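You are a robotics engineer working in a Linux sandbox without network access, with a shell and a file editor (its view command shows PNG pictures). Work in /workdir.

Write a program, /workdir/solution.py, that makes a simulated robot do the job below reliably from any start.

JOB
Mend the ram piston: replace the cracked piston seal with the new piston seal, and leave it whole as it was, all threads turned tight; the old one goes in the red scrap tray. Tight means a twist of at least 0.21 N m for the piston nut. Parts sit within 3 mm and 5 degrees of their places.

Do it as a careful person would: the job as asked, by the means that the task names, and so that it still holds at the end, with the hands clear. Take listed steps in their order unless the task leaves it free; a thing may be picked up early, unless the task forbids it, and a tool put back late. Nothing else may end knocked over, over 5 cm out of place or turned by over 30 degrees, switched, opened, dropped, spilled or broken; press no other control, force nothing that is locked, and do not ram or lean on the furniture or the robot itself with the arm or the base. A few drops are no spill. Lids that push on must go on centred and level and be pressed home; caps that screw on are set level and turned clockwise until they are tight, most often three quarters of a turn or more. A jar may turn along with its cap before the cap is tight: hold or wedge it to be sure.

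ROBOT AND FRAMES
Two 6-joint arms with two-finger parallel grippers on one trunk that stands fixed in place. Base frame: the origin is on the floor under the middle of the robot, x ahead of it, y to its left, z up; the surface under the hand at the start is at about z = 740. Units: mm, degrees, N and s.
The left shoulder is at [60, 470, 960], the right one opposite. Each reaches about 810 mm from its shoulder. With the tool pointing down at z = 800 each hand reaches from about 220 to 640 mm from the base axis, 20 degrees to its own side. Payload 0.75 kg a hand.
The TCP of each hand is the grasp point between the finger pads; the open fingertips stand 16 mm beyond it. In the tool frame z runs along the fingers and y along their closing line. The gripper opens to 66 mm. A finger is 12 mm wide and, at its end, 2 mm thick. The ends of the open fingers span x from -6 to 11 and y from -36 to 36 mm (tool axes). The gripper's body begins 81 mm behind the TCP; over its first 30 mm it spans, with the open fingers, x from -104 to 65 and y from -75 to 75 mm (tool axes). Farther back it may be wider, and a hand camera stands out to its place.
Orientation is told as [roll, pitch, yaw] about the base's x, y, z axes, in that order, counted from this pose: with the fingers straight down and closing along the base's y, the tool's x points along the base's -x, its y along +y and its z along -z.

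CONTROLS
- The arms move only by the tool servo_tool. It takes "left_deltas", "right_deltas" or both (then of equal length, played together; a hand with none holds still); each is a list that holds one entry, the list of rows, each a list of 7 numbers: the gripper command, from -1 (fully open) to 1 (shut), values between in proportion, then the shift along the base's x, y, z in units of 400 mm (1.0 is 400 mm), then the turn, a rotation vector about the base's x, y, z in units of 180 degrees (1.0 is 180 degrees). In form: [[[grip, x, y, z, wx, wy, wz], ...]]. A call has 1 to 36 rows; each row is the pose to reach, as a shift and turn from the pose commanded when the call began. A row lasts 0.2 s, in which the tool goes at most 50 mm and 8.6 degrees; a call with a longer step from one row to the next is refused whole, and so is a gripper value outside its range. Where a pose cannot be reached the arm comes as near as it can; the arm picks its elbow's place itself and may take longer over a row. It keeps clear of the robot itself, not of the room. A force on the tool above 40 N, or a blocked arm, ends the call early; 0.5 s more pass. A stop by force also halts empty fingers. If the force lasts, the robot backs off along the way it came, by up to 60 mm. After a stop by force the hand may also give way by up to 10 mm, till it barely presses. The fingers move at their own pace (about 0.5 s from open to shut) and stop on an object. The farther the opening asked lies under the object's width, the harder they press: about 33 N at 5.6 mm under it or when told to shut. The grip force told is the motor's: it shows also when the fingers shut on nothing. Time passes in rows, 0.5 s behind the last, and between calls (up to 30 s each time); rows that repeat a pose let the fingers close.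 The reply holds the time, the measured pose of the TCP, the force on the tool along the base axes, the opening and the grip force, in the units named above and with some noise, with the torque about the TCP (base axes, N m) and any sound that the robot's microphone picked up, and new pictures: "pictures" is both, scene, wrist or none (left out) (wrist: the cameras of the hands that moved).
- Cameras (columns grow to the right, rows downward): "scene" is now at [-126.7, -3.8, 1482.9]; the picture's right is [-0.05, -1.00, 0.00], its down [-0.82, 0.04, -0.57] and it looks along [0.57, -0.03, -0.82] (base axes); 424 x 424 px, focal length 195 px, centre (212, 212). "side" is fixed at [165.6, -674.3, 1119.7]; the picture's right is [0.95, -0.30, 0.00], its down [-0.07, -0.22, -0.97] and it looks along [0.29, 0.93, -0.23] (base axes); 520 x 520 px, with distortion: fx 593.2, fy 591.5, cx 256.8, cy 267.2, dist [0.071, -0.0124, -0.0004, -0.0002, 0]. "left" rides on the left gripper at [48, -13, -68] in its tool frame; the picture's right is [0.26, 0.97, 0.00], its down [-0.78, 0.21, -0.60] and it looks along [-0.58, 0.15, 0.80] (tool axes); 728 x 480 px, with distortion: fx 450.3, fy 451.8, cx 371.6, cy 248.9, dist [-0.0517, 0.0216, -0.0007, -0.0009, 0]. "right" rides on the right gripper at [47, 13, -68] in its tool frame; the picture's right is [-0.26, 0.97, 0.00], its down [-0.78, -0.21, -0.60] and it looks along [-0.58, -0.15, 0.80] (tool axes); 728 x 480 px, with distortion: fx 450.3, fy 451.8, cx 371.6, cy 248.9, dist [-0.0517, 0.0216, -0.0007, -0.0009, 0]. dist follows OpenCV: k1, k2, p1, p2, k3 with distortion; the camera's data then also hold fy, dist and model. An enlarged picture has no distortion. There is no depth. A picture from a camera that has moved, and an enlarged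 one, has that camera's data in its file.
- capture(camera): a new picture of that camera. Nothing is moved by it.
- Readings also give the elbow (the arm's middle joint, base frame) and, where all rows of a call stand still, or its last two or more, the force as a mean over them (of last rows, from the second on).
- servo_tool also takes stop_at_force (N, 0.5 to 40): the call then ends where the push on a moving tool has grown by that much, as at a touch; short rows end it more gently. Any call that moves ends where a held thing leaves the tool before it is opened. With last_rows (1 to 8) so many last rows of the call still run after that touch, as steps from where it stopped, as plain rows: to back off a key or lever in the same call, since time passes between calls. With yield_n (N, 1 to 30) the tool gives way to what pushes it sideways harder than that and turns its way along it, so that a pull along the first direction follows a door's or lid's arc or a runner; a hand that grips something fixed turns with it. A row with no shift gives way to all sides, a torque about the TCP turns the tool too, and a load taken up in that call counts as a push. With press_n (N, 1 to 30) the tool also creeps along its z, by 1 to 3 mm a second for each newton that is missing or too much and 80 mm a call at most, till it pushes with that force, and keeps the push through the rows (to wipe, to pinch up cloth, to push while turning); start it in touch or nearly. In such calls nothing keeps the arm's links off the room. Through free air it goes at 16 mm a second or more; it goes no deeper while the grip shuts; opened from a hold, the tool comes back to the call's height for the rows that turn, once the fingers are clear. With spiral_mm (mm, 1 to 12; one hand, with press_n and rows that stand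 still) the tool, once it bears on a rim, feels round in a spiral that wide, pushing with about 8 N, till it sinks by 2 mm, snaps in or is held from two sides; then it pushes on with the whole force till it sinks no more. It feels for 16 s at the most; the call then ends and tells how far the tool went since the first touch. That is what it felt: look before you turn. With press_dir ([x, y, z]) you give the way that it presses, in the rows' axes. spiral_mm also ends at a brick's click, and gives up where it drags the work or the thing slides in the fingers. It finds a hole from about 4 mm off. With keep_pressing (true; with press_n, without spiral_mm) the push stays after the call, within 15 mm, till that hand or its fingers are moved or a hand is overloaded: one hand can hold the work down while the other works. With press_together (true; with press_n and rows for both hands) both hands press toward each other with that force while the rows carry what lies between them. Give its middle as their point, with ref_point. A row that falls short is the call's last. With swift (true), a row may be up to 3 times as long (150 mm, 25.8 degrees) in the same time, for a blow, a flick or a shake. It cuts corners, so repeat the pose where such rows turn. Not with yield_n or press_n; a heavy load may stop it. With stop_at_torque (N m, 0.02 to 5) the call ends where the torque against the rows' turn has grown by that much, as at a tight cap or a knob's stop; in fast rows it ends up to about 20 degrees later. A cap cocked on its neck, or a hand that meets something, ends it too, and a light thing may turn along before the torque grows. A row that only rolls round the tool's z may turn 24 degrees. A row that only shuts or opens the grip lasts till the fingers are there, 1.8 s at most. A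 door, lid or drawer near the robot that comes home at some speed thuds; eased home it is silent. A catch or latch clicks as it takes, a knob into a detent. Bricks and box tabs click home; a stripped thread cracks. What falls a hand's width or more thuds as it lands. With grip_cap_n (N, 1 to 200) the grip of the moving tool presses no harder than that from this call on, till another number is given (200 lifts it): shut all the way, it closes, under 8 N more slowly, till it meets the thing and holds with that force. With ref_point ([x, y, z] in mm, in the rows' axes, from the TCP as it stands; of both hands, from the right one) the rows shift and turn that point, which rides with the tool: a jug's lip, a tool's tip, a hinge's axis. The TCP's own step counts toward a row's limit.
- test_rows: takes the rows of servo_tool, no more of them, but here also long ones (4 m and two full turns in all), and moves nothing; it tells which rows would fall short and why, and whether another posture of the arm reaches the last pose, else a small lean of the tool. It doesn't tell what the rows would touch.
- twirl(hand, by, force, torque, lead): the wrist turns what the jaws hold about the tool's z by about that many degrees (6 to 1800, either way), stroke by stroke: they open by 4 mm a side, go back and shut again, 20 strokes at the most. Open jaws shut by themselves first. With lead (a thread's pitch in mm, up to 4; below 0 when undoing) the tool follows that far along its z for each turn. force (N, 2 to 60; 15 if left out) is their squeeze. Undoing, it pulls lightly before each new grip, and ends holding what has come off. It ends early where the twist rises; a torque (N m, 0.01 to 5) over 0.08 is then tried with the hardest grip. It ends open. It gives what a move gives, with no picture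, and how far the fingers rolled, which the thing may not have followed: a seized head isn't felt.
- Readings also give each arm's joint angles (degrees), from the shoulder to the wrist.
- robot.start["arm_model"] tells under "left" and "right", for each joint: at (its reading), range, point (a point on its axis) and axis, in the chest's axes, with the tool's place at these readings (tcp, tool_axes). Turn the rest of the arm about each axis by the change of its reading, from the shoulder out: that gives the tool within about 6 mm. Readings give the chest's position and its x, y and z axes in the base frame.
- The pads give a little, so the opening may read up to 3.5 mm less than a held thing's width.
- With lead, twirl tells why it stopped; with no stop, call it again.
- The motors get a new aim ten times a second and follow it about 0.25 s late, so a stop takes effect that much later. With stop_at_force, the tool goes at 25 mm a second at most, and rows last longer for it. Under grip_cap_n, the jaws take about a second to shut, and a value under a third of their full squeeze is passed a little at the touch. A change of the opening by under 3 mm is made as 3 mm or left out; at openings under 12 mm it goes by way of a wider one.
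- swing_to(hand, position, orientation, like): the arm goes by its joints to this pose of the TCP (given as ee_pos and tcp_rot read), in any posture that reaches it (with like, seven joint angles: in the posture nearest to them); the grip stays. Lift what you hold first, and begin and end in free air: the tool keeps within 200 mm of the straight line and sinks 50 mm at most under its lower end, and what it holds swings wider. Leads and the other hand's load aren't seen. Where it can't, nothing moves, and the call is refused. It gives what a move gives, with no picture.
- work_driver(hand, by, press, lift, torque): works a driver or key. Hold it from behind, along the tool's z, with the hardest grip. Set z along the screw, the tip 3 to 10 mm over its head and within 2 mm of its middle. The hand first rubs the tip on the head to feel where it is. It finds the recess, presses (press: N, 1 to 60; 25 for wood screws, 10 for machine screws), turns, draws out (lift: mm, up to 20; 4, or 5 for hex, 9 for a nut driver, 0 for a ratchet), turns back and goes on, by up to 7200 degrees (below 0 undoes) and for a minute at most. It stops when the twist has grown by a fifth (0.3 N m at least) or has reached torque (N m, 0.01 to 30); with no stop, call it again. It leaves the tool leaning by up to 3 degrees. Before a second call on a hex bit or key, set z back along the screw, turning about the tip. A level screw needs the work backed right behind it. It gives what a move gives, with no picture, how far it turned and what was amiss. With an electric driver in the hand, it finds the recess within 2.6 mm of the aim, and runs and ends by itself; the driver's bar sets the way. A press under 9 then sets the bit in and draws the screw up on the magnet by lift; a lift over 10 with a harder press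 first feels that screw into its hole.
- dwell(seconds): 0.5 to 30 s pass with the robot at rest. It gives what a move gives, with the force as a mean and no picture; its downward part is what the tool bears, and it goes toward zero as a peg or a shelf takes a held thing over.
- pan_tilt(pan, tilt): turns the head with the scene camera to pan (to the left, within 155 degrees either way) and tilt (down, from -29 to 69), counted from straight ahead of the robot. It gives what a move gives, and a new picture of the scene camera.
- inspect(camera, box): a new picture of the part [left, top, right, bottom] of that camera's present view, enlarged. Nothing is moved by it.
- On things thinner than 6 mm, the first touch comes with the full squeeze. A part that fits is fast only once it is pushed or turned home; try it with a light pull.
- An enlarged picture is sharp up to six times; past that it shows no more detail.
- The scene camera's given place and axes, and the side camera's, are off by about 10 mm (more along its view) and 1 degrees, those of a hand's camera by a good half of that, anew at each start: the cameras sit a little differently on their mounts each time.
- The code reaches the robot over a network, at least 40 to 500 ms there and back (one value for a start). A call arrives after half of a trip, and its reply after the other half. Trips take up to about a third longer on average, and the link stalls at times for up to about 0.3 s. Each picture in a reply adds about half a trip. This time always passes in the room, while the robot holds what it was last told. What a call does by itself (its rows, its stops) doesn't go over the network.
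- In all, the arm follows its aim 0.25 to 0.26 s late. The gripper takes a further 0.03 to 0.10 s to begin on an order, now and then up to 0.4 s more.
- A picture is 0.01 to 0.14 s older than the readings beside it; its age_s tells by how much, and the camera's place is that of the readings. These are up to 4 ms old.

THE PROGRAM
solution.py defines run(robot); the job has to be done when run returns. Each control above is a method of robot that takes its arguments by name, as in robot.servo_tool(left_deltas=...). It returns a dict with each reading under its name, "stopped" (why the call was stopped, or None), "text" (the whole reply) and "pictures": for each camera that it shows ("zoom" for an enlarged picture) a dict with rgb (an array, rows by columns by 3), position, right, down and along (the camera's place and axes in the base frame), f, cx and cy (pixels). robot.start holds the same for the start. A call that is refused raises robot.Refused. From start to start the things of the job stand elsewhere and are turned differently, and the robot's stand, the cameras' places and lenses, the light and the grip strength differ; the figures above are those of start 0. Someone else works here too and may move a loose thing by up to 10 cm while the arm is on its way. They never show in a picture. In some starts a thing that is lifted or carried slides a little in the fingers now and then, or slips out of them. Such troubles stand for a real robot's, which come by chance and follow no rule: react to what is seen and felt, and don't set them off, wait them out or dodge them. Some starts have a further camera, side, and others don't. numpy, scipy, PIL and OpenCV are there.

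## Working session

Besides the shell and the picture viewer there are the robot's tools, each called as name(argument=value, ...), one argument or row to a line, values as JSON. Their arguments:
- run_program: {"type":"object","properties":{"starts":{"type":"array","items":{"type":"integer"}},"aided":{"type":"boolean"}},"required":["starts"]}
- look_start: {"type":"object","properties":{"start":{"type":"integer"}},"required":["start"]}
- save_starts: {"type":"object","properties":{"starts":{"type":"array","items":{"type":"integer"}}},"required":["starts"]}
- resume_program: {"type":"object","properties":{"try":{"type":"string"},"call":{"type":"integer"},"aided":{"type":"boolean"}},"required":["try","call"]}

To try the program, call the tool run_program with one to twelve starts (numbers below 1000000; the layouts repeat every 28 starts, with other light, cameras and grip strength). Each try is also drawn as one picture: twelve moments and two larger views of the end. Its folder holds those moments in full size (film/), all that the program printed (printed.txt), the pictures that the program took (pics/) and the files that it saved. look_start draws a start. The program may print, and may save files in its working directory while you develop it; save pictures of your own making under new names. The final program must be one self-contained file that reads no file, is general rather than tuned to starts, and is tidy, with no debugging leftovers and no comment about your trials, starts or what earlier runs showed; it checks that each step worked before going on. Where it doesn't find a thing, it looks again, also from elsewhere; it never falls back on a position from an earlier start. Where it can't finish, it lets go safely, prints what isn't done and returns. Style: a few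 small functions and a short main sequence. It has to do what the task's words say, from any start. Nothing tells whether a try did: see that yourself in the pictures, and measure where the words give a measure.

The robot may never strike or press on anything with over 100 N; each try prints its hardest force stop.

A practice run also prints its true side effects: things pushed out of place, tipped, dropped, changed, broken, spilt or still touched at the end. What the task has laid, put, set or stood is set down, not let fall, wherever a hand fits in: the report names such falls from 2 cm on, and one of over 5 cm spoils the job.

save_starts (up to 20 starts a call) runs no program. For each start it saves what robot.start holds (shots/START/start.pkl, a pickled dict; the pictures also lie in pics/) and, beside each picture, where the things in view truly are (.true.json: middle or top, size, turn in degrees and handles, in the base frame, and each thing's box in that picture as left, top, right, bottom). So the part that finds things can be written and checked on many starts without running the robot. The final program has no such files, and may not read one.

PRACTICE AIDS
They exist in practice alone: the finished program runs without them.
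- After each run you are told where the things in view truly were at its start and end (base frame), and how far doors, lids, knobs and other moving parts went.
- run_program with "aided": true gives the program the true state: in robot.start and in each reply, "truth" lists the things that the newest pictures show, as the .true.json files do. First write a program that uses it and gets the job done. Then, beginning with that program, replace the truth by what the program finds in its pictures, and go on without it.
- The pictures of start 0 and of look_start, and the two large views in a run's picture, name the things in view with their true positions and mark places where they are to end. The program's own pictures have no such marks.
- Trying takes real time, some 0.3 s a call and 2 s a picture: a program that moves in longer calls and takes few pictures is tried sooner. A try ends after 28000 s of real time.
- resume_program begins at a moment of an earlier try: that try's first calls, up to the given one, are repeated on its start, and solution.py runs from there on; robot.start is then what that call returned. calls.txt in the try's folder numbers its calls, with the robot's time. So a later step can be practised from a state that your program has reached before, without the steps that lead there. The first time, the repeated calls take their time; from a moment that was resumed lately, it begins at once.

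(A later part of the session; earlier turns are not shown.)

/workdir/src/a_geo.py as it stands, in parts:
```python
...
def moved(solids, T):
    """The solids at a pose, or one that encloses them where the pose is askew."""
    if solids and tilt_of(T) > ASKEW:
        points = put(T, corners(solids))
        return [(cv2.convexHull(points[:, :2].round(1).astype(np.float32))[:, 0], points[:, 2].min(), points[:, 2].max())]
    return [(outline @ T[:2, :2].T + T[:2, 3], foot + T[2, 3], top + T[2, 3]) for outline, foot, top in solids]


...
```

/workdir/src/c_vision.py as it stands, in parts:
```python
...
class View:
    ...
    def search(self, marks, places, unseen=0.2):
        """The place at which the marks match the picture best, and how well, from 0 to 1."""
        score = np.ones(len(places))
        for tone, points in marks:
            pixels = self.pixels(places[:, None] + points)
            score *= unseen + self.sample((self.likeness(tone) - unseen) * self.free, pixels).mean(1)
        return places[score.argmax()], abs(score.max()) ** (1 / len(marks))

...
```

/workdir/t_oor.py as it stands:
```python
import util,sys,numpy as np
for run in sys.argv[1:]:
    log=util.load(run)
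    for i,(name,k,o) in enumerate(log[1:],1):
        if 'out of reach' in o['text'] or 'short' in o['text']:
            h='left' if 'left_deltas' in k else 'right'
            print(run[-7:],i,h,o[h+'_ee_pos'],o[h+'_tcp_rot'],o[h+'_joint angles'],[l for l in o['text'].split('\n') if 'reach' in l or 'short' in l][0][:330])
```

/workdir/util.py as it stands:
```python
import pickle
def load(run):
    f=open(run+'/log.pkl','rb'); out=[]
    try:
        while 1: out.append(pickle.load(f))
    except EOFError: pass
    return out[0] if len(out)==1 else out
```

run_program(
  starts=[110,118,30,31,33,34,36,39,41,45,49,54],
  aided=true,
)

```text
start 110: the program ran to its end; ended at 906 s after 484 calls; force stops 7, the hardest at 53 N; side effects: none; picture: runs/034_start110/film.png
truly, at the start (base frame, mm): piston body middle [460.0, 130.0, 854.0], turned -90.0 degrees; guide ring middle [460.0, 130.0, 842.0], turned -90.0 degrees; back-up ring middle [460.0, 130.0, 850.0], turned -90.0 degrees; new piston seal middle [531.0, 7.0, 746.0], turned -136.0 degrees; back-up ring middle [460.0, 130.0, 869.0], turned -90.0 degrees; guide ring middle [460.0, 130.0, 878.0], turned -90.0 degrees; piston end plate middle [460.0, 130.0, 888.0], turned -90.0 degrees; thrust washer middle [460.0, 130.0, 898.0], turned -90.0 degrees; piston nut middle [460.0, 130.0, 909.0], turned -90.0 degrees; cracked piston seal middle [460.0, 130.0, 860.0], turned -90.0 degrees; scrap top [460.0, -155.0, 744.0], turned -90.0 degrees; red scrap tray middle [460.0, -155.0, 757.0], turned -90.0 degrees
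truly, at the end (base frame, mm): piston body middle [460.0, 130.0, 854.0], turned -85.0 degrees; guide ring middle [460.0, 130.0, 842.0], turned -89.0 degrees; back-up ring middle [460.0, 130.0, 851.0], turned -93.0 degrees; new piston seal middle [173.0, 319.0, 746.0], turned -138.0 degrees; back-up ring middle [500.0, 330.0, 743.0], turned -91.0 degrees; guide ring middle [289.0, 222.0, 745.0], turned -91.0 degrees; piston end plate middle [390.0, 300.0, 746.0], turned -91.0 degrees; thrust washer middle [461.0, 260.0, 744.0], turned -92.0 degrees; piston nut middle [374.0, 220.0, 747.0], turned -154.0 degrees; cracked piston seal middle [485.0, -174.0, 750.0], turned -172.0 degrees; scrap top [461.0, -155.0, 744.0], turned -90.0 degrees; red scrap tray middle [461.0, -155.0, 757.0], turned -90.0 degrees

start 118: the program ran to its end; ended at 1296 s after 734 calls; force stops 0; side effects: none; picture: runs/034_start118/film.png
truly, at the start (base frame, mm): piston body middle [460.0, 180.0, 854.0], turned -90.0 degrees; guide ring middle [460.0, 180.0, 842.0], turned -90.0 degrees; back-up ring middle [460.0, 180.0, 850.0], turned -90.0 degrees; new piston seal middle [521.0, 319.0, 746.0], turned -73.0 degrees; back-up ring middle [460.0, 180.0, 869.0], turned -90.0 degrees; guide ring middle [460.0, 180.0, 878.0], turned -90.0 degrees; piston end plate middle [460.0, 180.0, 888.0], turned -90.0 degrees; thrust washer middle [460.0, 180.0, 898.0], turned -90.0 degrees; piston nut middle [460.0, 180.0, 909.0], turned -90.0 degrees; cracked piston seal middle [460.0, 180.0, 860.0], turned -90.0 degrees; scrap top [460.0, -105.0, 744.0], turned -90.0 degrees; red scrap tray middle [460.0, -105.0, 757.0], turned -90.0 degrees; leaflet middle [734.0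, 306.0, 873.0], turned -84.0 degrees
truly, at the end (base frame, mm): piston body middle [460.0, 180.0, 854.0], turned -104.0 degrees; guide ring middle [460.0, 179.0, 842.0], turned -103.0 degrees; back-up ring middle [460.0, 179.0, 850.0], turned -103.0 degrees; new piston seal middle [460.0, 179.0, 860.0], turned -72.0 degrees; back-up ring middle [460.0, 180.0, 869.0], turned -92.0 degrees; guide ring middle [459.0, 180.0, 878.0], turned -92.0 degrees; piston end plate middle [460.0, 180.0, 888.0], turned -91.0 degrees; thrust washer middle [460.0, 180.0, 898.0], turned -96.0 degrees; piston nut middle [460.0, 180.0, 909.0], turned -158.0 degrees; cracked piston seal middle [455.0, -109.0, 750.0], turned 175.0 degrees; scrap top [461.0, -105.0, 744.0], turned -90.0 degrees; red scrap tray middle [461.0, -105.0, 757.0], turned -90.0 degrees; leaflet middle [734.0, 306.0, 873.0], turned -84.0 degrees

start 30: the program ran to its end; ended at 474 s after 267 calls; force stops 0; side effects: rp end on the floor; picture: runs/034_start30/film.png
truly, at the start (base frame, mm): piston body middle [460.0, 180.0, 854.0], turned -90.0 degrees; guide ring middle [460.0, 180.0, 842.0], turned -90.0 degrees; back-up ring middle [460.0, 180.0, 850.0], turned -90.0 degrees; new piston seal middle [371.0, 366.0, 746.0], turned 138.0 degrees; back-up ring middle [460.0, 180.0, 869.0], turned -90.0 degrees; guide ring middle [460.0, 180.0, 878.0], turned -90.0 degrees; piston end plate middle [460.0, 180.0, 888.0], turned -90.0 degrees; thrust washer middle [460.0, 180.0, 898.0], turned -90.0 degrees; piston nut middle [460.0, 180.0, 909.0], turned -90.0 degrees; cracked piston seal middle [460.0, 180.0, 860.0], turned -90.0 degrees; scrap top [460.0, -105.0, 744.0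], turned -90.0 degrees; red scrap tray middle [460.0, -105.0, 757.0], turned -90.0 degrees
truly, at the end (base frame, mm):

start 31: the program ran to its end; ended at 355 s after 175 calls; force stops 0; side effects: none; picture: runs/034_start31/film.png
truly, at the start (base frame, mm): piston body middle [460.0, 180.0, 854.0], turned -90.0 degrees; guide ring middle [460.0, 180.0, 842.0], turned -90.0 degrees; back-up ring middle [460.0, 180.0, 850.0], turned -90.0 degrees; new piston seal middle [355.0, 244.0, 746.0], turned 83.0 degrees; back-up ring middle [460.0, 180.0, 869.0], turned -90.0 degrees; guide ring middle [460.0, 180.0, 878.0], turned -90.0 degrees; piston end plate middle [460.0, 180.0, 888.0], turned -90.0 degrees; thrust washer middle [460.0, 180.0, 898.0], turned -90.0 degrees; piston nut middle [460.0, 180.0, 909.0], turned -90.0 degrees; cracked piston seal middle [460.0, 180.0, 860.0], turned -90.0 degrees; scrap top [460.0, -105.0, 744.0], turned -90.0 degrees; red scrap tray middle [460.0, -105.0, 757.0], turned -90.0 degrees
truly, at the end (base frame, mm): piston body middle [460.0, 180.0, 854.0], turned -90.0 degrees; guide ring middle [460.0, 180.0, 842.0], turned -90.0 degrees; back-up ring middle [460.0, 180.0, 850.0], turned -90.0 degrees; new piston seal middle [355.0, 244.0, 746.0], turned 83.0 degrees; back-up ring middle [460.0, 180.0, 869.0], turned -90.0 degrees; guide ring middle [460.0, 180.0, 878.0], turned -90.0 degrees; piston end plate middle [460.0, 180.0, 889.0], turned -90.0 degrees; thrust washer middle [444.0, 239.0, 754.0], turned -85.0 degrees; piston nut middle [431.0, 54.0, 747.0], turned 93.0 degrees; cracked piston seal middle [460.0, 180.0, 860.0], turned -90.0 degrees; scrap top [460.0, -105.0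, 744.0], turned -90.0 degrees; red scrap tray middle [460.0, -105.0, 757.0], turned -90.0 degrees; leaflet middle [762.0, 208.0, 873.0], turned -73.0 degrees

start 33: the program ran to its end; ended at 211 s after 122 calls; force stops 0; side effects: none; picture: runs/034_start33/film.png
truly, at the start (base frame, mm): piston body middle [460.0, 280.0, 854.0], turned -90.0 degrees; guide ring middle [460.0, 280.0, 842.0], turned -90.0 degrees; back-up ring middle [460.0, 280.0, 850.0], turned -90.0 degrees; new piston seal middle [533.0, 424.0, 746.0], turned -80.0 degrees; back-up ring middle [460.0, 280.0, 869.0], turned -90.0 degrees; guide ring middle [460.0, 280.0, 878.0], turned -90.0 degrees; piston end plate middle [460.0, 280.0, 888.0], turned -90.0 degrees; thrust washer middle [460.0, 280.0, 898.0], turned -90.0 degrees; piston nut middle [460.0, 280.0, 909.0], turned -90.0 degrees; cracked piston seal middle [460.0, 280.0, 860.0], turned -90.0 degrees; scrap top [460.0, -5.0, 744.0], turned -90.0 degrees; red scrap tray middle [460.0, -5.0, 757.0], turned -90.0 degrees
truly, at the end (base frame, mm):

start 34: the program ran to its end; ended at 777 s after 443 calls; force stops 0; side effects: none; picture: runs/034_start34/film.png
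truly, at the start (base frame, mm): piston body middle [460.0, 180.0, 854.0], turned -90.0 degrees; guide ring middle [460.0, 180.0, 842.0], turned -90.0 degrees; back-up ring middle [460.0, 180.0, 850.0], turned -90.0 degrees; new piston seal middle [521.0, 319.0, 746.0], turned -73.0 degrees; back-up ring middle [460.0, 180.0, 869.0], turned -90.0 degrees; guide ring middle [460.0, 180.0, 878.0], turned -90.0 degrees; piston end plate middle [460.0, 180.0, 888.0], turned -90.0 degrees; thrust washer middle [460.0, 180.0, 898.0], turned -90.0 degrees; piston nut middle [460.0, 180.0, 909.0], turned -90.0 degrees; cracked piston seal middle [460.0, 180.0, 860.0], turned -90.0 degrees; scrap top [460.0, -105.0, 744.0], turned -90.0 degrees; red scrap tray middle [460.0, -105.0, 757.0], turned -90.0 degrees
truly, at the end (base frame, mm): piston body middle [460.0, 180.0, 854.0], turned -92.0 degrees; guide ring middle [460.0, 180.0, 842.0], turned -93.0 degrees; back-up ring middle [460.0, 181.0, 851.0], turned -93.0 degrees; new piston seal middle [521.0, 319.0, 746.0], turned -73.0 degrees; back-up ring middle [401.0, 420.0, 743.0], turned -105.0 degrees; guide ring middle [352.0, 329.0, 745.0], turned -90.0 degrees; piston end plate middle [432.0, 309.0, 746.0], turned -37.0 degrees; thrust washer middle [358.0, 249.0, 744.0], turned -90.0 degrees; piston nut middle [440.0, 58.0, 747.0], turned -146.0 degrees; cracked piston seal middle [456.0, -116.0, 750.0], turned -179.0 degrees; scrap top [460.0, -105.0, 744.0], turned -90.0 degrees; red scrap tray middle [460.0, -105.0, 757.0], turned -90.0 degrees; leaflet middle [734.0, 306.0, 873.0], turned -84.0 degrees

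start 36: the program ran to its end; ended at 408 s after 259 calls; force stops 7, the hardest at 52 N; side effects: none; picture: runs/034_start36/film.png
truly, at the start (base frame, mm): piston body middle [460.0, 130.0, 854.0], turned -90.0 degrees; guide ring middle [460.0, 130.0, 842.0], turned -90.0 degrees; back-up ring middle [460.0, 130.0, 850.0], turned -90.0 degrees; new piston seal middle [462.0, 336.0, 746.0], turned -12.0 degrees; back-up ring middle [460.0, 130.0, 869.0], turned -90.0 degrees; guide ring middle [460.0, 130.0, 878.0], turned -90.0 degrees; piston end plate middle [460.0, 130.0, 888.0], turned -90.0 degrees; thrust washer middle [460.0, 130.0, 898.0], turned -90.0 degrees; piston nut middle [460.0, 130.0, 909.0], turned -90.0 degrees; cracked piston seal middle [460.0, 130.0, 860.0], turned -90.0 degrees; scrap top [460.0, -155.0, 744.0], turned -90.0 degrees; red scrap tray middle [460.0, -155.0, 757.0], turned -90.0 degrees; leaflet middle [697.0, 124.0, 873.0], turned -104.0 degrees
truly, at the end (base frame, mm): piston body middle [460.0, 130.0, 854.0], turned -90.0 degrees; guide ring middle [460.0, 130.0, 842.0], turned -90.0 degrees; back-up ring middle [460.0, 130.0, 850.0], turned -90.0 degrees; new piston seal middle [462.0, 336.0, 746.0], turned -12.0 degrees; back-up ring middle [460.0, 130.0, 869.0], turned -90.0 degrees; guide ring middle [208.0, 557.0, 745.0], turned 88.0 degrees; piston end plate middle [290.0, 242.0, 746.0], turned -105.0 degrees; thrust washer middle [500.0, 262.0, 744.0], turned -89.0 degrees; piston nut middle [367.0, 222.0, 747.0], turned -142.0 degrees; cracked piston seal middle [460.0, 130.0, 860.0], turned -90.0 degrees; scrap top [460.0, -155.0, 744.0], turned -90.0 degrees; red scrap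 tray middle [460.0, -155.0, 757.0], turned -90.0 degrees; leaflet middle [697.0, 124.0, 873.0], turned -104.0 degrees

start 39: the program ran to its end; ended at 480 s after 299 calls; force stops 0; side effects: none; picture: runs/034_start39/film.png
truly, at the start (base frame, mm): piston body middle [460.0, 180.0, 854.0], turned -90.0 degrees; guide ring middle [460.0, 180.0, 842.0], turned -90.0 degrees; back-up ring middle [460.0, 180.0, 850.0], turned -90.0 degrees; new piston seal middle [541.0, 286.0, 746.0], turned -113.0 degrees; back-up ring middle [460.0, 180.0, 869.0], turned -90.0 degrees; guide ring middle [460.0, 180.0, 878.0], turned -90.0 degrees; piston end plate middle [460.0, 180.0, 888.0], turned -90.0 degrees; thrust washer middle [460.0, 180.0, 898.0], turned -90.0 degrees; piston nut middle [460.0, 180.0, 909.0], turned -90.0 degrees; cracked piston seal middle [460.0, 180.0, 860.0], turned -90.0 degrees; scrap top [460.0, -105.0, 744.0], turned -90.0 degrees; red scrap tray middle [460.0, -105.0, 757.0], turned -90.0 degrees
truly, at the end (base frame, mm): piston body middle [205.0, 19.0, 764.0], turned -92.0 degrees; guide ring middle [193.0, 19.0, 764.0], turned -92.0 degrees; back-up ring middle [202.0, 18.0, 764.0], turned -92.0 degrees; new piston seal middle [541.0, 286.0, 746.0], turned -113.0 degrees; back-up ring middle [331.0, 336.0, 743.0], turned -120.0 degrees; guide ring middle [287.0, 216.0, 745.0], turned -90.0 degrees; piston end plate middle [427.0, 45.0, 746.0], turned -89.0 degrees; thrust washer middle [462.0, 304.0, 744.0], turned -89.0 degrees; piston nut middle [361.0, 254.0, 747.0], turned -34.0 degrees; cracked piston seal middle [212.0, 18.0, 765.0], turned -92.0 degrees; scrap top [460.0, -105.0, 744.0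], turned -90.0 degrees; red scrap tray middle [460.0, -105.0, 757.0], turned -90.0 degrees; leaflet middle [791.0, 244.0, 873.0], turned -76.0 degrees

start 41: the program ran to its end; ended at 618 s after 330 calls; force stops 0; side effects: none; picture: runs/034_start41/film.png
truly, at the start (base frame, mm): piston body middle [460.0, 130.0, 854.0], turned -90.0 degrees; guide ring middle [460.0, 130.0, 842.0], turned -90.0 degrees; back-up ring middle [460.0, 130.0, 850.0], turned -90.0 degrees; new piston seal middle [487.0, 287.0, 746.0], turned 113.0 degrees; back-up ring middle [460.0, 130.0, 869.0], turned -90.0 degrees; guide ring middle [460.0, 130.0, 878.0], turned -90.0 degrees; piston end plate middle [460.0, 130.0, 888.0], turned -90.0 degrees; thrust washer middle [460.0, 130.0, 898.0], turned -90.0 degrees; piston nut middle [460.0, 130.0, 909.0], turned -90.0 degrees; cracked piston seal middle [460.0, 130.0, 860.0], turned -90.0 degrees; scrap top [460.0, -155.0, 744.0], turned -90.0 degrees; red scrap tray middle [460.0, -155.0, 757.0], turned -90.0 degrees; leaflet middle [698.0, 154.0, 873.0], turned -85.0 degrees
truly, at the end (base frame, mm): piston body middle [220.0, -19.0, 764.0], turned -118.0 degrees; guide ring middle [230.0, -24.0, 764.0], turned -118.0 degrees; back-up ring middle [223.0, -20.0, 764.0], turned -118.0 degrees; new piston seal middle [487.0, 287.0, 746.0], turned 113.0 degrees; back-up ring middle [333.0, 351.0, 743.0], turned -91.0 degrees; guide ring middle [442.0, 381.0, 745.0], turned -99.0 degrees; piston end plate middle [289.0, 264.0, 746.0], turned -90.0 degrees; thrust washer middle [402.0, 304.0, 744.0], turned -118.0 degrees; piston nut middle [317.0, 197.0, 747.0], turned -146.0 degrees; cracked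 piston seal middle [214.0, -16.0, 765.0], turned -118.0 degrees; scrap top [460.0, -155.0, 744.0], turned -90.0 degrees; red scrap tray middle [460.0, -155.0, 757.0], turned -90.0 degrees; leaflet middle [698.0, 154.0, 873.0], turned -85.0 degrees

start 45: the program ran to its end; ended at 249 s after 129 calls; force stops 0; side effects: none; picture: runs/034_start45/film.png
truly, at the start (base frame, mm): piston body middle [460.0, 180.0, 854.0], turned -90.0 degrees; guide ring middle [460.0, 180.0, 842.0], turned -90.0 degrees; back-up ring middle [460.0, 180.0, 850.0], turned -90.0 degrees; new piston seal middle [501.0, 330.0, 746.0], turned -4.0 degrees; back-up ring middle [460.0, 180.0, 869.0], turned -90.0 degrees; guide ring middle [460.0, 180.0, 878.0], turned -90.0 degrees; piston end plate middle [460.0, 180.0, 888.0], turned -90.0 degrees; thrust washer middle [460.0, 180.0, 898.0], turned -90.0 degrees; piston nut middle [460.0, 180.0, 909.0], turned -90.0 degrees; cracked piston seal middle [460.0, 180.0, 860.0], turned -90.0 degrees; scrap top [460.0, -105.0, 744.0], turned -90.0 degrees; red scrap tray middle [460.0, -105.0, 757.0], turned -90.0 degrees
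truly, at the end (base frame, mm): piston body middle [460.0, 180.0, 854.0], turned -90.0 degrees; guide ring middle [460.0, 180.0, 842.0], turned -90.0 degrees; back-up ring middle [460.0, 180.0, 850.0], turned -90.0 degrees; new piston seal middle [501.0, 330.0, 746.0], turned -4.0 degrees; back-up ring middle [460.0, 180.0, 869.0], turned -90.0 degrees; guide ring middle [460.0, 180.0, 878.0], turned -90.0 degrees; piston end plate middle [460.0, 180.0, 889.0], turned -90.0 degrees; thrust washer middle [460.0, 180.0, 899.0], turned -90.0 degrees; piston nut middle [164.0, 103.0, 747.0], turned -84.0 degrees; cracked piston seal middle [460.0, 180.0, 860.0], turned -90.0 degrees; scrap top [460.0, -105.0, 744.0], turned -90.0 degrees; red scrap tray middle [460.0, -105.0, 757.0], turned -90.0 degrees; leaflet middle [712.0, 197.0, 873.0], turned -93.0 degrees

start 49: the program ran to its end; ended at 553 s after 330 calls; force stops 0; side effects: none; picture: runs/034_start49/film.png
truly, at the start (base frame, mm): piston body middle [460.0, 180.0, 854.0], turned -90.0 degrees; guide ring middle [460.0, 180.0, 842.0], turned -90.0 degrees; back-up ring middle [460.0, 180.0, 850.0], turned -90.0 degrees; new piston seal middle [522.0, 297.0, 746.0], turned 29.0 degrees; back-up ring middle [460.0, 180.0, 869.0], turned -90.0 degrees; guide ring middle [460.0, 180.0, 878.0], turned -90.0 degrees; piston end plate middle [460.0, 180.0, 888.0], turned -90.0 degrees; thrust washer middle [460.0, 180.0, 898.0], turned -90.0 degrees; piston nut middle [460.0, 180.0, 909.0], turned -90.0 degrees; cracked piston seal middle [460.0, 180.0, 860.0], turned -90.0 degrees; scrap top [460.0, -105.0, 744.0], turned -90.0 degrees; red scrap tray middle [460.0, -105.0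, 757.0], turned -90.0 degrees
truly, at the end (base frame, mm): piston body middle [460.0, 180.0, 854.0], turned -90.0 degrees; guide ring middle [460.0, 180.0, 842.0], turned -90.0 degrees; back-up ring middle [460.0, 180.0, 850.0], turned -90.0 degrees; new piston seal middle [522.0, 297.0, 746.0], turned 29.0 degrees; back-up ring middle [460.0, 180.0, 869.0], turned -90.0 degrees; guide ring middle [460.0, 180.0, 878.0], turned -90.0 degrees; piston end plate middle [194.0, 431.0, 746.0], turned -163.0 degrees; thrust washer middle [431.0, 52.0, 744.0], turned -164.0 degrees; piston nut middle [361.0, 253.0, 747.0], turned -150.0 degrees; cracked piston seal middle [460.0, 180.0, 860.0], turned -90.0 degrees; scrap top [460.0, -105.0, 744.0], turned -90.0 degrees; red scrap tray middle [460.0, -105.0, 757.0], turned -90.0 degrees; leaflet middle [728.0, 220.0, 873.0], turned -98.0 degrees

start 54: the program ran to its end; ended at 282 s after 135 calls; force stops 0; side effects: none; picture: runs/034_start54/film.png
truly, at the start (base frame, mm): piston body middle [460.0, 130.0, 854.0], turned -90.0 degrees; guide ring middle [460.0, 130.0, 842.0], turned -90.0 degrees; back-up ring middle [460.0, 130.0, 850.0], turned -90.0 degrees; new piston seal middle [531.0, 7.0, 746.0], turned -136.0 degrees; back-up ring middle [460.0, 130.0, 869.0], turned -90.0 degrees; guide ring middle [460.0, 130.0, 878.0], turned -90.0 degrees; piston end plate middle [460.0, 130.0, 888.0], turned -90.0 degrees; thrust washer middle [460.0, 130.0, 898.0], turned -90.0 degrees; piston nut middle [460.0, 130.0, 909.0], turned -90.0 degrees; cracked piston seal middle [460.0, 130.0, 860.0], turned -90.0 degrees; scrap top [460.0, -155.0, 744.0], turned -90.0 degrees;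 red scrap tray middle [460.0, -155.0, 757.0], turned -90.0 degrees
truly, at the end (base frame, mm): piston body middle [460.0, 130.0, 854.0], turned -90.0 degrees; guide ring middle [460.0, 130.0, 842.0], turned -90.0 degrees; back-up ring middle [460.0, 130.0, 850.0], turned -90.0 degrees; new piston seal middle [531.0, 7.0, 746.0], turned -136.0 degrees; back-up ring middle [460.0, 130.0, 869.0], turned -90.0 degrees; guide ring middle [460.0, 130.0, 878.0], turned -90.0 degrees; piston end plate middle [460.0, 130.0, 889.0], turned -90.0 degrees; thrust washer middle [460.0, 130.0, 899.0], turned -90.0 degrees; piston nut middle [415.0, 171.0, 757.0], turned -82.0 degrees; cracked piston seal middle [460.0, 130.0, 860.0], turned -90.0 degrees; scrap top [460.0, -155.0, 744.0], turned -90.0 degrees; red scrap tray middle [460.0, -155.0, 757.0], turned -90.0 degrees; leaflet middle [782.0, 140.0, 873.0], turned -81.0 degrees
```

```bash
cd /workdir && for s in 110 118 30 31 33 36 39 41 45 49 54; do echo "== $s"; grep -v '^$' runs/034_start$s/printed.txt | grep -E 'DROP|trying again|Stopped|Not done|not clear|thud' | sed -E 's/\(the readings.*one//; s/stopped in row . //' | cut -c1-150 | uniq -c | tail -7; done
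```

```text
== 110
      1 new seal: (left hand): the force on the tool passed its limit at 49 N ; trying again
      1 new seal: (left hand): the force on the tool passed its limit at 52 N ; trying again
      2 new seal: (left hand): the force on the tool passed its limit at 53 N ; trying again
      1 new seal: (left hand): the force on the tool passed its limit at 40 N ; trying again
      1 new seal: (left hand): the force on the tool passed its limit at 50 N ; trying again
      1 new seal: (left hand): the force on the tool passed its limit at 48 N ; trying again
      1 Stopped: the new seal could not be moved. Not done: build up, tighten nut
== 118
      1 new seal: it sat askew in the fingers; trying again
== 30
      1    !! #129 None ['heard: thud']
      1    !! #130 None ['heard: thud, thud, thud']
      1 DROP end plate #131 from [454.3 160.6 966.3]
      1 end plate: left the tool (test); trying again
      1 Stopped: the end plate was not found. Not done: take apart, scrap old seal, build up, tighten nut
== 31
      1 DROP piston nut #88 from [424.2 250.2 970.6]
      1 piston nut: left the tool (test); trying again
      1    !! #143 None ['heard: thud']
      1 DROP thrust washer #145 from [457.7 223.3 971.2]
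      1 thrust washer: left the tool (test); trying again
      7 thrust washer: the pose is out of reach; trying again
      1 Stopped: the thrust washer could not be moved. Not done: take apart, scrap old seal, build up, tighten nut
== 33
      1    !! #85 None ['heard: thud']
      1 DROP piston nut #87 from [426.  340.9 974. ]
      1 piston nut: left the tool (test); trying again
      1 Stopped: the piston nut was not found. Not done: take apart, scrap old seal, build up, tighten nut
== 36
      1 guide ring: (left hand): the force on the tool passed its limit at 43 N ; trying again
      1 guide ring: (left hand): the force on the tool passed its limit at 47 N ; trying again
      1 guide ring: (left hand): the force on the tool passed its limit at 44 N ; trying again
      1 guide ring: (left hand): the force on the tool passed its limit at 42 N ; trying again
      1 guide ring: (left hand): the force on the tool passed its limit at 52 N ; trying again
      1 guide ring: (left hand): the force on the tool passed its limit at 47 N ; trying again
      1 Stopped: the guide ring could not be moved. Not done: take apart, scrap old seal, build up, tighten nut
== 39
      1    !! #206 None ['heard: thud']
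      1 DROP back-up ring #208 from [349.  302.7 970. ]
      1 back-up ring: left the tool (test); trying again
      1    !! #249 None ['heard: thud']
      1 DROP piston body #251 from [352.2  27.3 993.7]
      1 piston body: left the tool (test); trying again
      1 Stopped: the piston body was not found. Not done: scrap old seal, build up, tighten nut
== 41
      1 DROP guide ring #191 from [451.7 277.2 972.8]
      1 guide ring: left the tool (test); trying again
      1    !! #272 None ['heard: thud, thud']
      1 DROP piston body #274 from [ 427.1   64.6 1026.7]
      1 piston body: left the tool (test); trying again
      7 piston body: the pose is out of reach; trying again
      1 Stopped: the piston body could not be moved. Not done: scrap old seal, build up, tighten nut
== 45
      1    !! #85 None ['heard: thud']
      1 DROP piston nut #87 from [374.1 237.4 968.8]
      1 piston nut: left the tool (test); trying again
      1 Stopped: the piston nut was not found. Not done: take apart, scrap old seal, build up, tighten nut
== 49
      1 DROP thrust washer #116 from [478.7 277.5 970.4]
      1 thrust washer: left the tool (test); trying again
      1    !! #169 None ['heard: thud']
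      1 DROP end plate #171 from [473.  276.7 964.3]
      1 end plate: left the tool (test); trying again
      7 end plate: the jaws missed it; trying again
      1 Stopped: the end plate could not be moved. Not done: take apart, scrap old seal, build up, tighten nut
== 54
      1    !! #92 None ['heard: thud']
      1 DROP piston nut #94 from [418.9 197.  969.1]
      1 piston nut: left the tool (test); trying again
      1 Stopped: row 2 steps farther than a row can; nothing moved. Not done: take apart, scrap old seal, build up, tighten nut
      1 The left hand is not clear: row 1 steps farther than a row can; nothing moved
```

```bash
cd /workdir && grep -v '^$' runs/034_start110/printed.txt | sed -n '/bring new seal/,$p' | sed -E 's/\(the readings.*one//' | grep -v KEEP | cut -c1-185 | head -60
```

```text
>> #392 t 725 bring new seal
>> #392 t 725 take new seal
    #395 l settle(1) miss [ 2.8 -0.1  1.   0.3 -0.2  0.4] [495.6  12.1 791. ] [ -0.4 -33.8  -0.3] F [-3.4, 5.1, 1.1] Tz -0.07 w 65.9
    #396 fit new seal on table q 0.85 [531.7  11.8 738.6] [-1.   0.7  1.5] moved [ 7.7 -0.2 -2.7] tilt 1.2
    #400 l settle(4) miss [-0.1  0.3 -0.5  0.  -0.1 -0. ] [525.7  11.5 760.8] [ -0.  -33.9   0. ] F [1.7, -2.4, -0.3] Tz 0.1 w 65.9
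    #401 l jaws(1) 0.0 [525.7  11.8 760.8] [  0.1 -33.9   0. ] F [1.8, -2.8, 1.3] Tz 0.06 w 48.1
    #403 l push(2) 20.0 -> -0.4 [526.3  11.9 781.2] [ -0.  -34.1   0.1] F [0.1, 0.3, -1.5] Tz -0.05 w 48.1
>> #403 t 748 mount new seal
>> #403 t 748 lay_aside new seal
   !! #407 stopped in row 4 (left hand): the held thing left the tool; the commanded pose is now the measured one ['heard: thud']
      truth [('new pisto', [531.0, 9.0, 766.0], 0), ('cracked p', [485.0, -174.0, 750.0], 0)]
new seal: stopped in row 4 (left hand): the held thing left the tool; the commanded pose is now the measured one; trying again
>> #407 t 757 recover new seal
    #409 l jaws(1) 66.0 [314.6 308.2 929.5] [ 0.2 -6.3 -0.4] F [-1.5, 1.2, 0.2] Tz 0.0 w 65.9
>> #409 t 761 take new seal
    #411 l settle(1) miss [-0.4 -0.6  0.7  0.1 -0.3  0.3] [313.3 309.1 795.1] [-0.1  0.3 -0.3] F [-0.7, 0.0, -0.7] Tz 0.04 w 65.9
    #412 fit new seal on table q 0.01 [310.5 308.5 741.5] [0.1 0.  0. ] moved [1.1 0.1 0.2] tilt 0.1
    #412 fit new seal on table q 0.06 [337.4 270.2 768.1] [ 76.4  65.  -75.8] moved [ 28.  -38.2  26.8] tilt 89.5
    #414 fit new seal on table q 0.01 [309.3 308.  741. ] [0. 0. 0.] moved [-0.1 -0.5 -0.4] tilt 0.0
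    #414 fit new seal on table q 0.08 [281.4 313.5 766.8] [ 112.2   20.2 -119.6] moved [-28.1   5.   25.4] tilt 86.4
    #416 l settle(1) miss [-0.7  0.6 -2.   0.1  0.5  0.1] [313.6 317.9 797.8] [-0.1 -0.5 -0.1] F [0.5, 0.4, -0.3] Tz -0.02 w 65.9
    #417 fit new seal on table q 0.00 [309.4 308.5 741.3] [0. 0. 0.] moved [0. 0. 0.] tilt 0.0
    #417 fit new seal on table q 0.03 [337.8 270.1 763.1] [  79.4   26.  -122.1] moved [ 28.4 -38.4  21.8] tilt 65.7
    #419 l settle(1) miss [ 0.2 -1.3 -1.5 -0.2 -0.1 -0.3] [ 399.8  331.3 1021.5] [0.2 0.1 0.3] F [-3.1, 0.8, -2.4] Tz 0.08 w 65.9
    #420 search [488.   92.  741.3] 0.31
    #420 fit new seal on table q 0.59 [486.9  96.9 740.9] [-0.   0.1 -0.1] moved [-1.1  4.9 -0.4] tilt 0.1
    #420 fit new seal on table q 0.82 [470.3  98.6 760.6] [-60.   49.7  76.7] moved [-17.7   6.6  19.3] tilt 71.1
    #425 l settle(1) miss [-0.6 -0.4  1.1 -0.1 -0.1 -0. ] [389.4 250.4 972.3] [ 0.1 20.1  0.1] F [-3.2, 2.3, -1.2] Tz -0.05 w 65.9
    #426 search [484.  176.  741.3] 0.28
    #426 fit new seal on table q 0.51 [482.8 168.  740. ] [ 0.  -0.4  0. ] moved [-1.2 -8.  -1.4] tilt 0.4
    #426 fit new seal on table q 0.00 [484.  176.  741.3] [0. 0. 0.] moved [0. 0. 0.] tilt 0.0
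    #427 search [496.  168.  741.3] 0.28
    #427 fit new seal on table q 0.29 [489.8 169.9 739.9] [-0.  -0.4 -0. ] moved [-6.2  1.9 -1.5] tilt 0.4
    #427 fit new seal on table q 0.52 [472.1 167.4 764.8] [ 57.3  43.7 -90.6] moved [-23.9  -0.6  23.4] tilt 63.7
    #429 l settle(1) miss [-0.5  2.4  1.2  0.4  0.2 -0.4] [271.5  97.6 969.6] [-0.5 29.8  0.3] F [3.4, -5.4, 0.3] Tz -0.02 w 65.9
    #430 search [448.  172.  741.3] 0.20
    #430 fit new seal on table q 0.00 [448.  172.  741.3] [0. 0. 0.] moved [0. 0. 0.] tilt 0.0
    #430 fit new seal on table q 0.00 [448.  172.  741.3] [0. 0. 0.] moved [0. 0. 0.] tilt 0.0
    #431 search [180.  320.  741.3] 0.39
    #431 fit new seal on table q 0.80 [162.5 318.5 742.5] [-0.3 -0.7  0.1] moved [-17.5  -1.5   1.2] tilt 0.8
    #433 l settle(1) miss [-0.4 -1.   0.5 -0.   0.  -0. ] [ 400.4  331.  1019.5] [ 0. -0.  0.] F [1.3, 0.0, 1.8] Tz 0.09 w 65.9
    #435 l settle(1) miss [-0.4  0.2  0.9 -0.   0.1  0. ] [219.9 318.3 775. ] [ 0.1 44.9 -0. ] F [1.5, 0.2, -1.1] Tz -0.04 w 65.9
    #436 fit new seal on table q 0.76 [174.4 312.  740.1] [ 1.9 -1.6  1.7] moved [11.8 -6.5 -2.4] tilt 2.4
   !! #438 stopped in row 3 (left hand): the force on the tool passed its limit at 49 N  []
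new seal: stopped in row 3 (left hand): the force on the tool passed its limit at 49 N ; trying again
>> #438 t 817 recover new seal
>> #438 t 817 take new seal
    #442 l settle(2) miss [-2.1  0.  -0.7  0.4  0.3  0.1] [221.6 312.  774.2] [-0.3 44.7 -0.3] F [-0.1, 0.3, -1.6] Tz -0.02 w 65.9
    #443 fit new seal on table q 0.79 [174.  312.1 740.5] [ 1.4 -1.6  2.9] moved [-0.4  0.   0.3] tilt 2.2
   !! #445 stopped in row 3 (left hand): the force on the tool passed its limit at 52 N  []
new seal: stopped in row 3 (left hand): the force on the tool passed its limit at 52 N ; trying again
>> #445 t 830 recover new seal
>> #445 t 830 take new seal
    #449 l settle(2) miss [-1.5  0.7  1.   0.1  0.3 -0.2] [221.  311.4 772.8] [-0.1 44.7  0.2] F [2.4, -1.6, -2.3] Tz -0.03 w 65.9
    #450 fit new seal on table q 0.76 [173.8 311.9 740.6] [ 0.9 -1.2  2.6] moved [-0.1 -0.2  0.2] tilt 1.5
   !! #452 stopped in row 3 (left hand): the force on the tool passed its limit at 53 N  []
new seal: stopped in row 3 (left hand): the force on the tool passed its limit at 53 N ; trying again
>> #452 t 843 recover new seal
>> #452 t 843 take new seal
    #456 l settle(2) miss [-2.5  0.6  1.3  0.1  0.5  0.2] [222.  311.3 772.7] [-0.  44.5 -0.2] F [1.1, -0.2, -2.5] Tz 0.0 w 65.9
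```

```bash
cd /workdir && cat > t_slips.py <<'E'
import glob,re
for p in sorted(glob.glob('runs/0[23]*/printed.txt')):
    L=[l for l in open(p).read().split('\n') if l]
    for i,l in enumerate(L):
        if l.startswith('   !!') and 'left the tool' in l and not any('DROP' in m for m in L[i:i+4]):
            who=next((m for m in reversed(L[:i]) if m.startswith('>>')),'')
            pos=next((re.search(r'\[[^\]]*\]',m).group(0) for m in L[i:i+8] if 'jaws' in m),'')
            fit=next((re.sub(r' \[[^\]]*\] moved.*\]','',m.strip()) for m in L[i:] if ' fit ' in m and float(re.search(r'q (\d\.\d+)',m).group(1))>0.65),'')
            print(p[5:-12],' '.join(who.split()[4:]),'| hand',pos,'|',fit[5:90],'| END:',next((m[:60] for m in L if m.startswith('Stopped')),'ok'))
E
python3 t_slips.py; python3 - <<'E'
import sys; sys.path.insert(0,'/workdir')
import util
for run,ns in (('runs/034_start110',(437,438,445)),):
    log=util.load(run)
    for n in ns:
        o=log[n][2]; print(n,o['left_ee_pos'],o['left_tcp_rot'],o['left_ft_force'],o['left_torque'],o['left_joint angles'])
E
grep -v '^$' runs/034_start36/printed.txt | sed -n '/DROP guide/,$p' | grep -E 'settle|fit|!!' | sed -E 's/\(the readings.*one//' | cut -c1-170 | sed -n '10,22p'
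```

```text
030_start5 lay_aside end plate | hand [445.2 410.  841.6] | fit end plate on table q 0.85 [454.1 414.9 740.8] tilt 1.7 | END: ok
030_start5 take_aim back-up ring | hand [288.8 311.8 865.4] | fit back-up ring on table q 1.00 [240.8 342.6 744.6] tilt 1.2 | END: ok
031_start107 lay_aside piston nut | hand [367.  251.1 794.2] | it piston nut on table q 0.94 [350.7 253.4 738.1] tilt 0.2 | END: ok
031_start110 lay_aside piston nut | hand [381.  207.3 962. ] |  | END: Stopped: the piston nut was not found. Not done: take apart,
031_start118 take_aim piston body | hand [316.6  17.7 940.5] |  | END: Stopped: the piston body was not found. Not done: build up, 
032_start118 lay_aside guide ring | hand [360.8 343.2 819. ] | fit guide ring on table q 0.87 [357.8 342.6 741.5] tilt 2.5 | END: ok
034_start110 lift_off end plate | hand [463.7 129.4 933.1] | fit end plate on ram q 0.82 [458.3 130.1 884.1] tilt 1.0 | END: Stopped: the new seal could not be moved. Not done: build up
034_start110 lay_aside new seal | hand [314.6 308.2 929.5] | fit new seal on table q 0.82 [470.3  98.6 760.6] tilt 71.1 | END: Stopped: the new seal could not be moved. Not done: build up
437 [200.6, 313.3, 754.8] [-2.4, 46.7, -1.5] [8.8, 2.0, 20.0] [0.79, 0.02, -0.39] [28.0, 34.6, 0.0, 125.0, 23.6, 65.0, 8.7]
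438 [200.6, 313.4, 755.1] [-2.5, 46.2, -1.4] [2.0, 0.2, 2.3] [0.11, -0.14, -0.12] [28.0, 34.3, 0.0, 125.4, 23.6, 64.6, 8.7]
445 [202.8, 311.5, 755.2] [-2.7, 46.1, -1.7] [1.5, -0.4, 2.1] [0.1, -0.12, -0.08] [28.1, 34.4, 0.0, 124.7, 23.6, 64.9, 8.7]
    #208 l settle(1) miss [-0.1 -1.4  1.2 -0.1 -0.1  0.1] [ 400.1  331.4 1018.8] [ 0.1  0.1 -0.1] F [2.7, -0.8, 0.3] Tz -0.01 w 65.8
    #210 l settle(1) miss [0.1 0.9 1.  0.3 0.2 0.1] [239.7 566.8 801.6] [-0.6 23.8  1.3] F [-0.1, 1.2, 0.3] Tz -0.04 w 65.8
    #211 fit guide ring on table q 0.71 [207.5 560.6 740.9] [-2.4 -1.1 10.4] moved [-14.5  -6.6 -22.7] tilt 2.7
    #213 l settle(1) miss [-1.   0.2  0.1 -0.4 -0.1 -0.2] [238.7 560.4 806.7] [ 0.3 34.1  0.3] F [1.0, 0.5, -0.6] Tz 0.04 w 65.8
    #214 fit guide ring on table q 0.84 [209.  560.  742.5] [-2.4 -3.3 10.9] moved [ 1.5 -0.6  1.5] tilt 4.1
   !! #217 stopped in row 2 (left hand): the force on the tool passed its limit at 51 N  []
    #220 l settle(1) miss [-0.1  0.5 -0.8  0.1  0.2 -0.2] [240.5 559.5 784.1] [-0.1 33.8  0.2] F [2.1, 1.2, -1.9] Tz -0.06 w 65.8
    #221 fit guide ring on table q 0.81 [208.8 560.9 741.8] [-2.7 -2.9  9.7] moved [-0.2  1.  -0.7] tilt 3.9
   !! #223 stopped in row 3 (left hand): the force on the tool passed its limit at 43 N  []
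    #226 l settle(1) miss [-2.4 -0.6 -1.5 -0.2  0.2 -0. ] [242.6 561.5 784.2] [ 0.1 33.8  0.1] F [-0.9, 0.1, 0.2] Tz 0.02 w 65.8
    #227 fit guide ring on table q 0.79 [208.4 561.  742.1] [-2.8 -2.6 12. ] moved [-0.4  0.1  0.3] tilt 3.8
   !! #230 stopped in row 3 (left hand): the force on the tool passed its limit at 47 N  []
    #233 fit guide ring on table q 0.81 [208.4 560.7 742.1] [-2.7 -2.8 13.2] moved [-0.  -0.3  0.1] tilt 3.9
```

```bash
cd /workdir && python3 - <<'E'
import sys; sys.path.insert(0,'/workdir')
import util, numpy as np
np.set_printoptions(precision=1,suppress=True)
for run,ns in (('runs/034_start36',(215,216,217,222,223)),('runs/034_start110',(436,437,438,444,445))):
    log=util.load(run)
    for n in ns:
        k,o=log[n][1:]; r=np.array(k['left_deltas'][0])
        print(n,o['left_ee_pos'],o['left_tcp_rot'],o['left_ft_force'],o['left_torque'],o['left_joint angles'],'rows',len(r),r[-1,1:4]*400,bool(o['stopped']))
E
for s in 49 41 39 45 31; do echo == $s; tac runs/034_start$s/printed.txt | grep -v '^$' | sed '/DROP/q' | tac | grep -E 'fit|jaws|trying' | grep -vE 'q 0\.[0-4]' | cut -c1-150 | sed -n '2,9p'; done; python3 t_oor.py runs/034_start41 | head -2; python3 t_oor.py runs/034_start31 | head -2
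```

```text
215 [223.3, 559.1, 757.7] [2.5, 35.4, 0.9] [3.7, -0.5, 17.7] [-0.65, -0.05, 0.15] [-16.4, 26.6, 0.0, 133.2, -13.9, 54.9, -4.7] rows 8 [-19.5  -0.6 -53.7] False
216 [223.3, 559.1, 757.6] [2.6, 35.3, 0.9] [8.5, -0.8, 28.0] [-1.1, 0.19, 0.19] [-16.4, 26.5, 0.0, 133.3, -14.0, 54.7, -4.7] rows 4 [-2.6  0.5 -3.5] False
217 [223.1, 558.9, 757.9] [2.5, 35.2, 1.1] [1.0, 0.0, 3.6] [-0.16, -0.07, 0.08] [-16.5, 26.4, 0.0, 133.4, -13.8, 54.8, -4.7] rows 4 [-2.7  0.6 -3.4] True
222 [227.5, 560.6, 757.7] [2.8, 35.0, 1.1] [3.9, -0.9, 18.1] [-0.76, 0.04, 0.12] [-16.4, 26.6, 0.0, 132.6, -14.0, 55.1, -4.7] rows 7 [-20.7   1.7 -31.2] False
223 [227.2, 560.3, 758.0] [2.8, 34.5, 1.3] [-0.8, 0.1, 3.9] [-0.12, -0.08, 0.09] [-16.5, 26.2, 0.0, 133.0, -13.9, 54.5, -4.6] rows 4 [-7.1 -0.1 -4. ] True
436 [219.9, 318.3, 775.0] [-2.6, 46.3, -1.9] [0.6, -0.7, -0.8] [0.02, 0.03, -0.02] [25.8, 31.8, 0.0, 122.6, 20.9, 69.8, 9.8] rows 1 [0. 0. 0.] False
437 [200.6, 313.3, 754.8] [-2.4, 46.7, -1.5] [8.8, 2.0, 20.0] [0.79, 0.02, -0.39] [28.0, 34.6, 0.0, 125.0, 23.6, 65.0, 8.7] rows 7 [-24.5  -7.  -26.8] False
438 [200.6, 313.4, 755.1] [-2.5, 46.2, -1.4] [2.0, 0.2, 2.3] [0.11, -0.14, -0.12] [28.0, 34.3, 0.0, 125.4, 23.6, 64.6, 8.7] rows 4 [-5.7 -1.2 -6.1] True
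444 [202.7, 311.4, 755.1] [-2.7, 46.2, -1.8] [9.0, 1.4, 18.8] [0.66, 0.09, -0.57] [28.2, 34.5, 0.0, 124.7, 23.6, 65.0, 8.7] rows 7 [-26.   -0.5 -25.9] False
445 [202.8, 311.5, 755.2] [-2.7, 46.1, -1.7] [1.5, -0.4, 2.1] [0.1, -0.12, -0.08] [28.1, 34.4, 0.0, 124.7, 23.6, 64.9, 8.7] rows 4 [-7.8  0.9 -6.1] True
== 49
    #173 l jaws(1) 66.0 [472.1 277.6 964.9] [ 0.1 25.6 -0.3] F [8.5, -3.1, -0.2] Tz 0.03 w 65.9
    #207 fit end plate on table q 0.82 [627.7 368.3 772.9] [-2.4 76.   2. ] moved [-20.3  16.3  32.4] tilt 76.0
    #214 fit end plate on table q 0.50 [645.  380.3 765.2] [ 0.6 76.4  3.7] moved [17.3 12.1 -7.7] tilt 76.4
    #231 fit end plate on table q 0.57 [627.6 302.6 772. ] [ 4.6 65.  -4.6] moved [-20.4  14.6  31.5] tilt 65.2
    #247 fit end plate on table q 0.82 [619.7 291.3 761.9] [  0.2  50.5 -13.1] moved [-28.3  35.3  21.4] tilt 50.3
    #251 fit end plate on table q 0.60 [626.6 277.  762.8] [  0.2  60.4 -11.6] moved [  6.9 -14.3   1. ] tilt 60.2
    #257 fit end plate on table q 0.64 [628.7 287.3 762.9] [  0.4  60.9 -11.4] moved [ 9. -4.  1.] tilt 60.8
    #264 l jaws(1) 0.0 [635.3 286.5 781.5] [ -0.7 -12.1  -6.6] F [1.6, -1.0, -1.0] Tz 0.02 w 0.0
== 41
    #276 l jaws(1) 66.0 [ 427.5   62.7 1021.7] [-0.7 -0.5  0.1] F [0.8, -0.7, -0.9] Tz -0.07 w 66.0
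    #286 fit piston body on table q 0.87 [246.7 -31.9 766.3] [-115.4   26.1  111.5] moved [-21.3   8.1  25. ] tilt 88.0
    #291 fit piston body on table q 0.79 [242.4 -36.6 764. ] [-109.9   25.5  111.6] moved [-4.3 -4.8 -2.2] tilt 88.7
piston body: the pose is out of reach; trying again
    #296 fit piston body on table q 0.84 [241.9 -37.3 763.7] [-109.7   28.4  113.1] moved [-0.5 -0.7 -0.3] tilt 88.4
piston body: the pose is out of reach; trying again
    #301 fit piston body on table q 0.83 [242.  -37.2 763.9] [-109.6   26.8  112.2] moved [0.1 0.1 0.2] tilt 88.4
piston body: the pose is out of reach; trying again
== 39
    #253 l jaws(1) 66.0 [351.5  27.6 985.1] [-0.  14.6  0.3] F [3.4, -4.8, -0.8] Tz 0.05 w 65.7
    #269 fit piston body on table q 0.80 [182.9  28.8 762.3] [ 1.9 90.2  5.4] moved [-29.1  12.8  22.4] tilt 89.8
== 45
    #89 l jaws(1) 66.0 [373.2 238.2 969.4] [-9.1 33.8 29.1] F [1.8, -0.8, -1.0] Tz 0.0 w 65.9
    #109 fit piston nut on table q 0.52 [186.6 105.6 753. ] [-95.3   0.4 151.1] moved [-1.4 -6.4 13.7] tilt 64.5
== 31
    #147 l jaws(1) 66.0 [458.4 221.3 971. ] [-0.4 24.1  0.4] F [2.2, -0.8, 1.3] Tz -0.03 w 65.6
    #154 fit thrust washer on table q 0.53 [405.8 157.1 758.8] [-8.1 77.7 11.4] moved [-14.2  25.1  19.5] tilt 78.0
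    #156 fit thrust washer on table q 0.51 [407.  155.5 756.3] [-13.7  56.1  20.6] moved [-13.   23.5  17. ] tilt 57.4
    #158 fit thrust washer on table q 0.56 [408.8 163.  754.9] [-15.1  54.7  21.7] moved [-11.2  31.   15.6] tilt 56.4
thrust washer: the pose is out of reach; trying again
thrust washer: the pose is out of reach; trying again
thrust washer: the pose is out of reach; trying again
thrust washer: the pose is out of reach; trying again
start41 292 left [210.9, -18.7, 784.2] [-0.7, 22.7, -27.2] [67.1, 57.4, 0.0, 52.7, 14.9, 87.4, 37.0] left hand out of reach, approached as far as the arm can: row 3 (row 3: the arm would meet the robot's body; short by 4.0 mm and 0.0 degrees)
start41 297 left [209.5, -18.0, 771.4] [-0.4, 23.0, -28.2] [67.3, 59.0, 0.0, 52.1, 14.6, 87.0, 36.0] left hand out of reach, approached as far as the arm can: row 6 (row 6: the arm would meet the robot's body; short by 4.0 mm and 0.0 degrees)
start31 165 left [401.8, 256.5, 813.0] [4.7, -31.0, -42.6] [31.5, 14.9, 0.0, 131.8, 26.1, 2.3, -35.6] left hand out of reach, approached as far as the arm can: row 10 (row 10: the arm can't take that pose from this posture; short by 24.0 mm and 5.0 degrees)
start31 166 left [400.7, 256.2, 809.0] [4.9, -30.7, -42.8] [31.7, 15.6, 0.0, 131.9, 26.9, 1.7, -36.4] left hand out of reach, approached as far as the arm can: row 1 (row 1: the arm can't take that pose from this posture; short by 17.0 mm and 2.0 degrees)
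```

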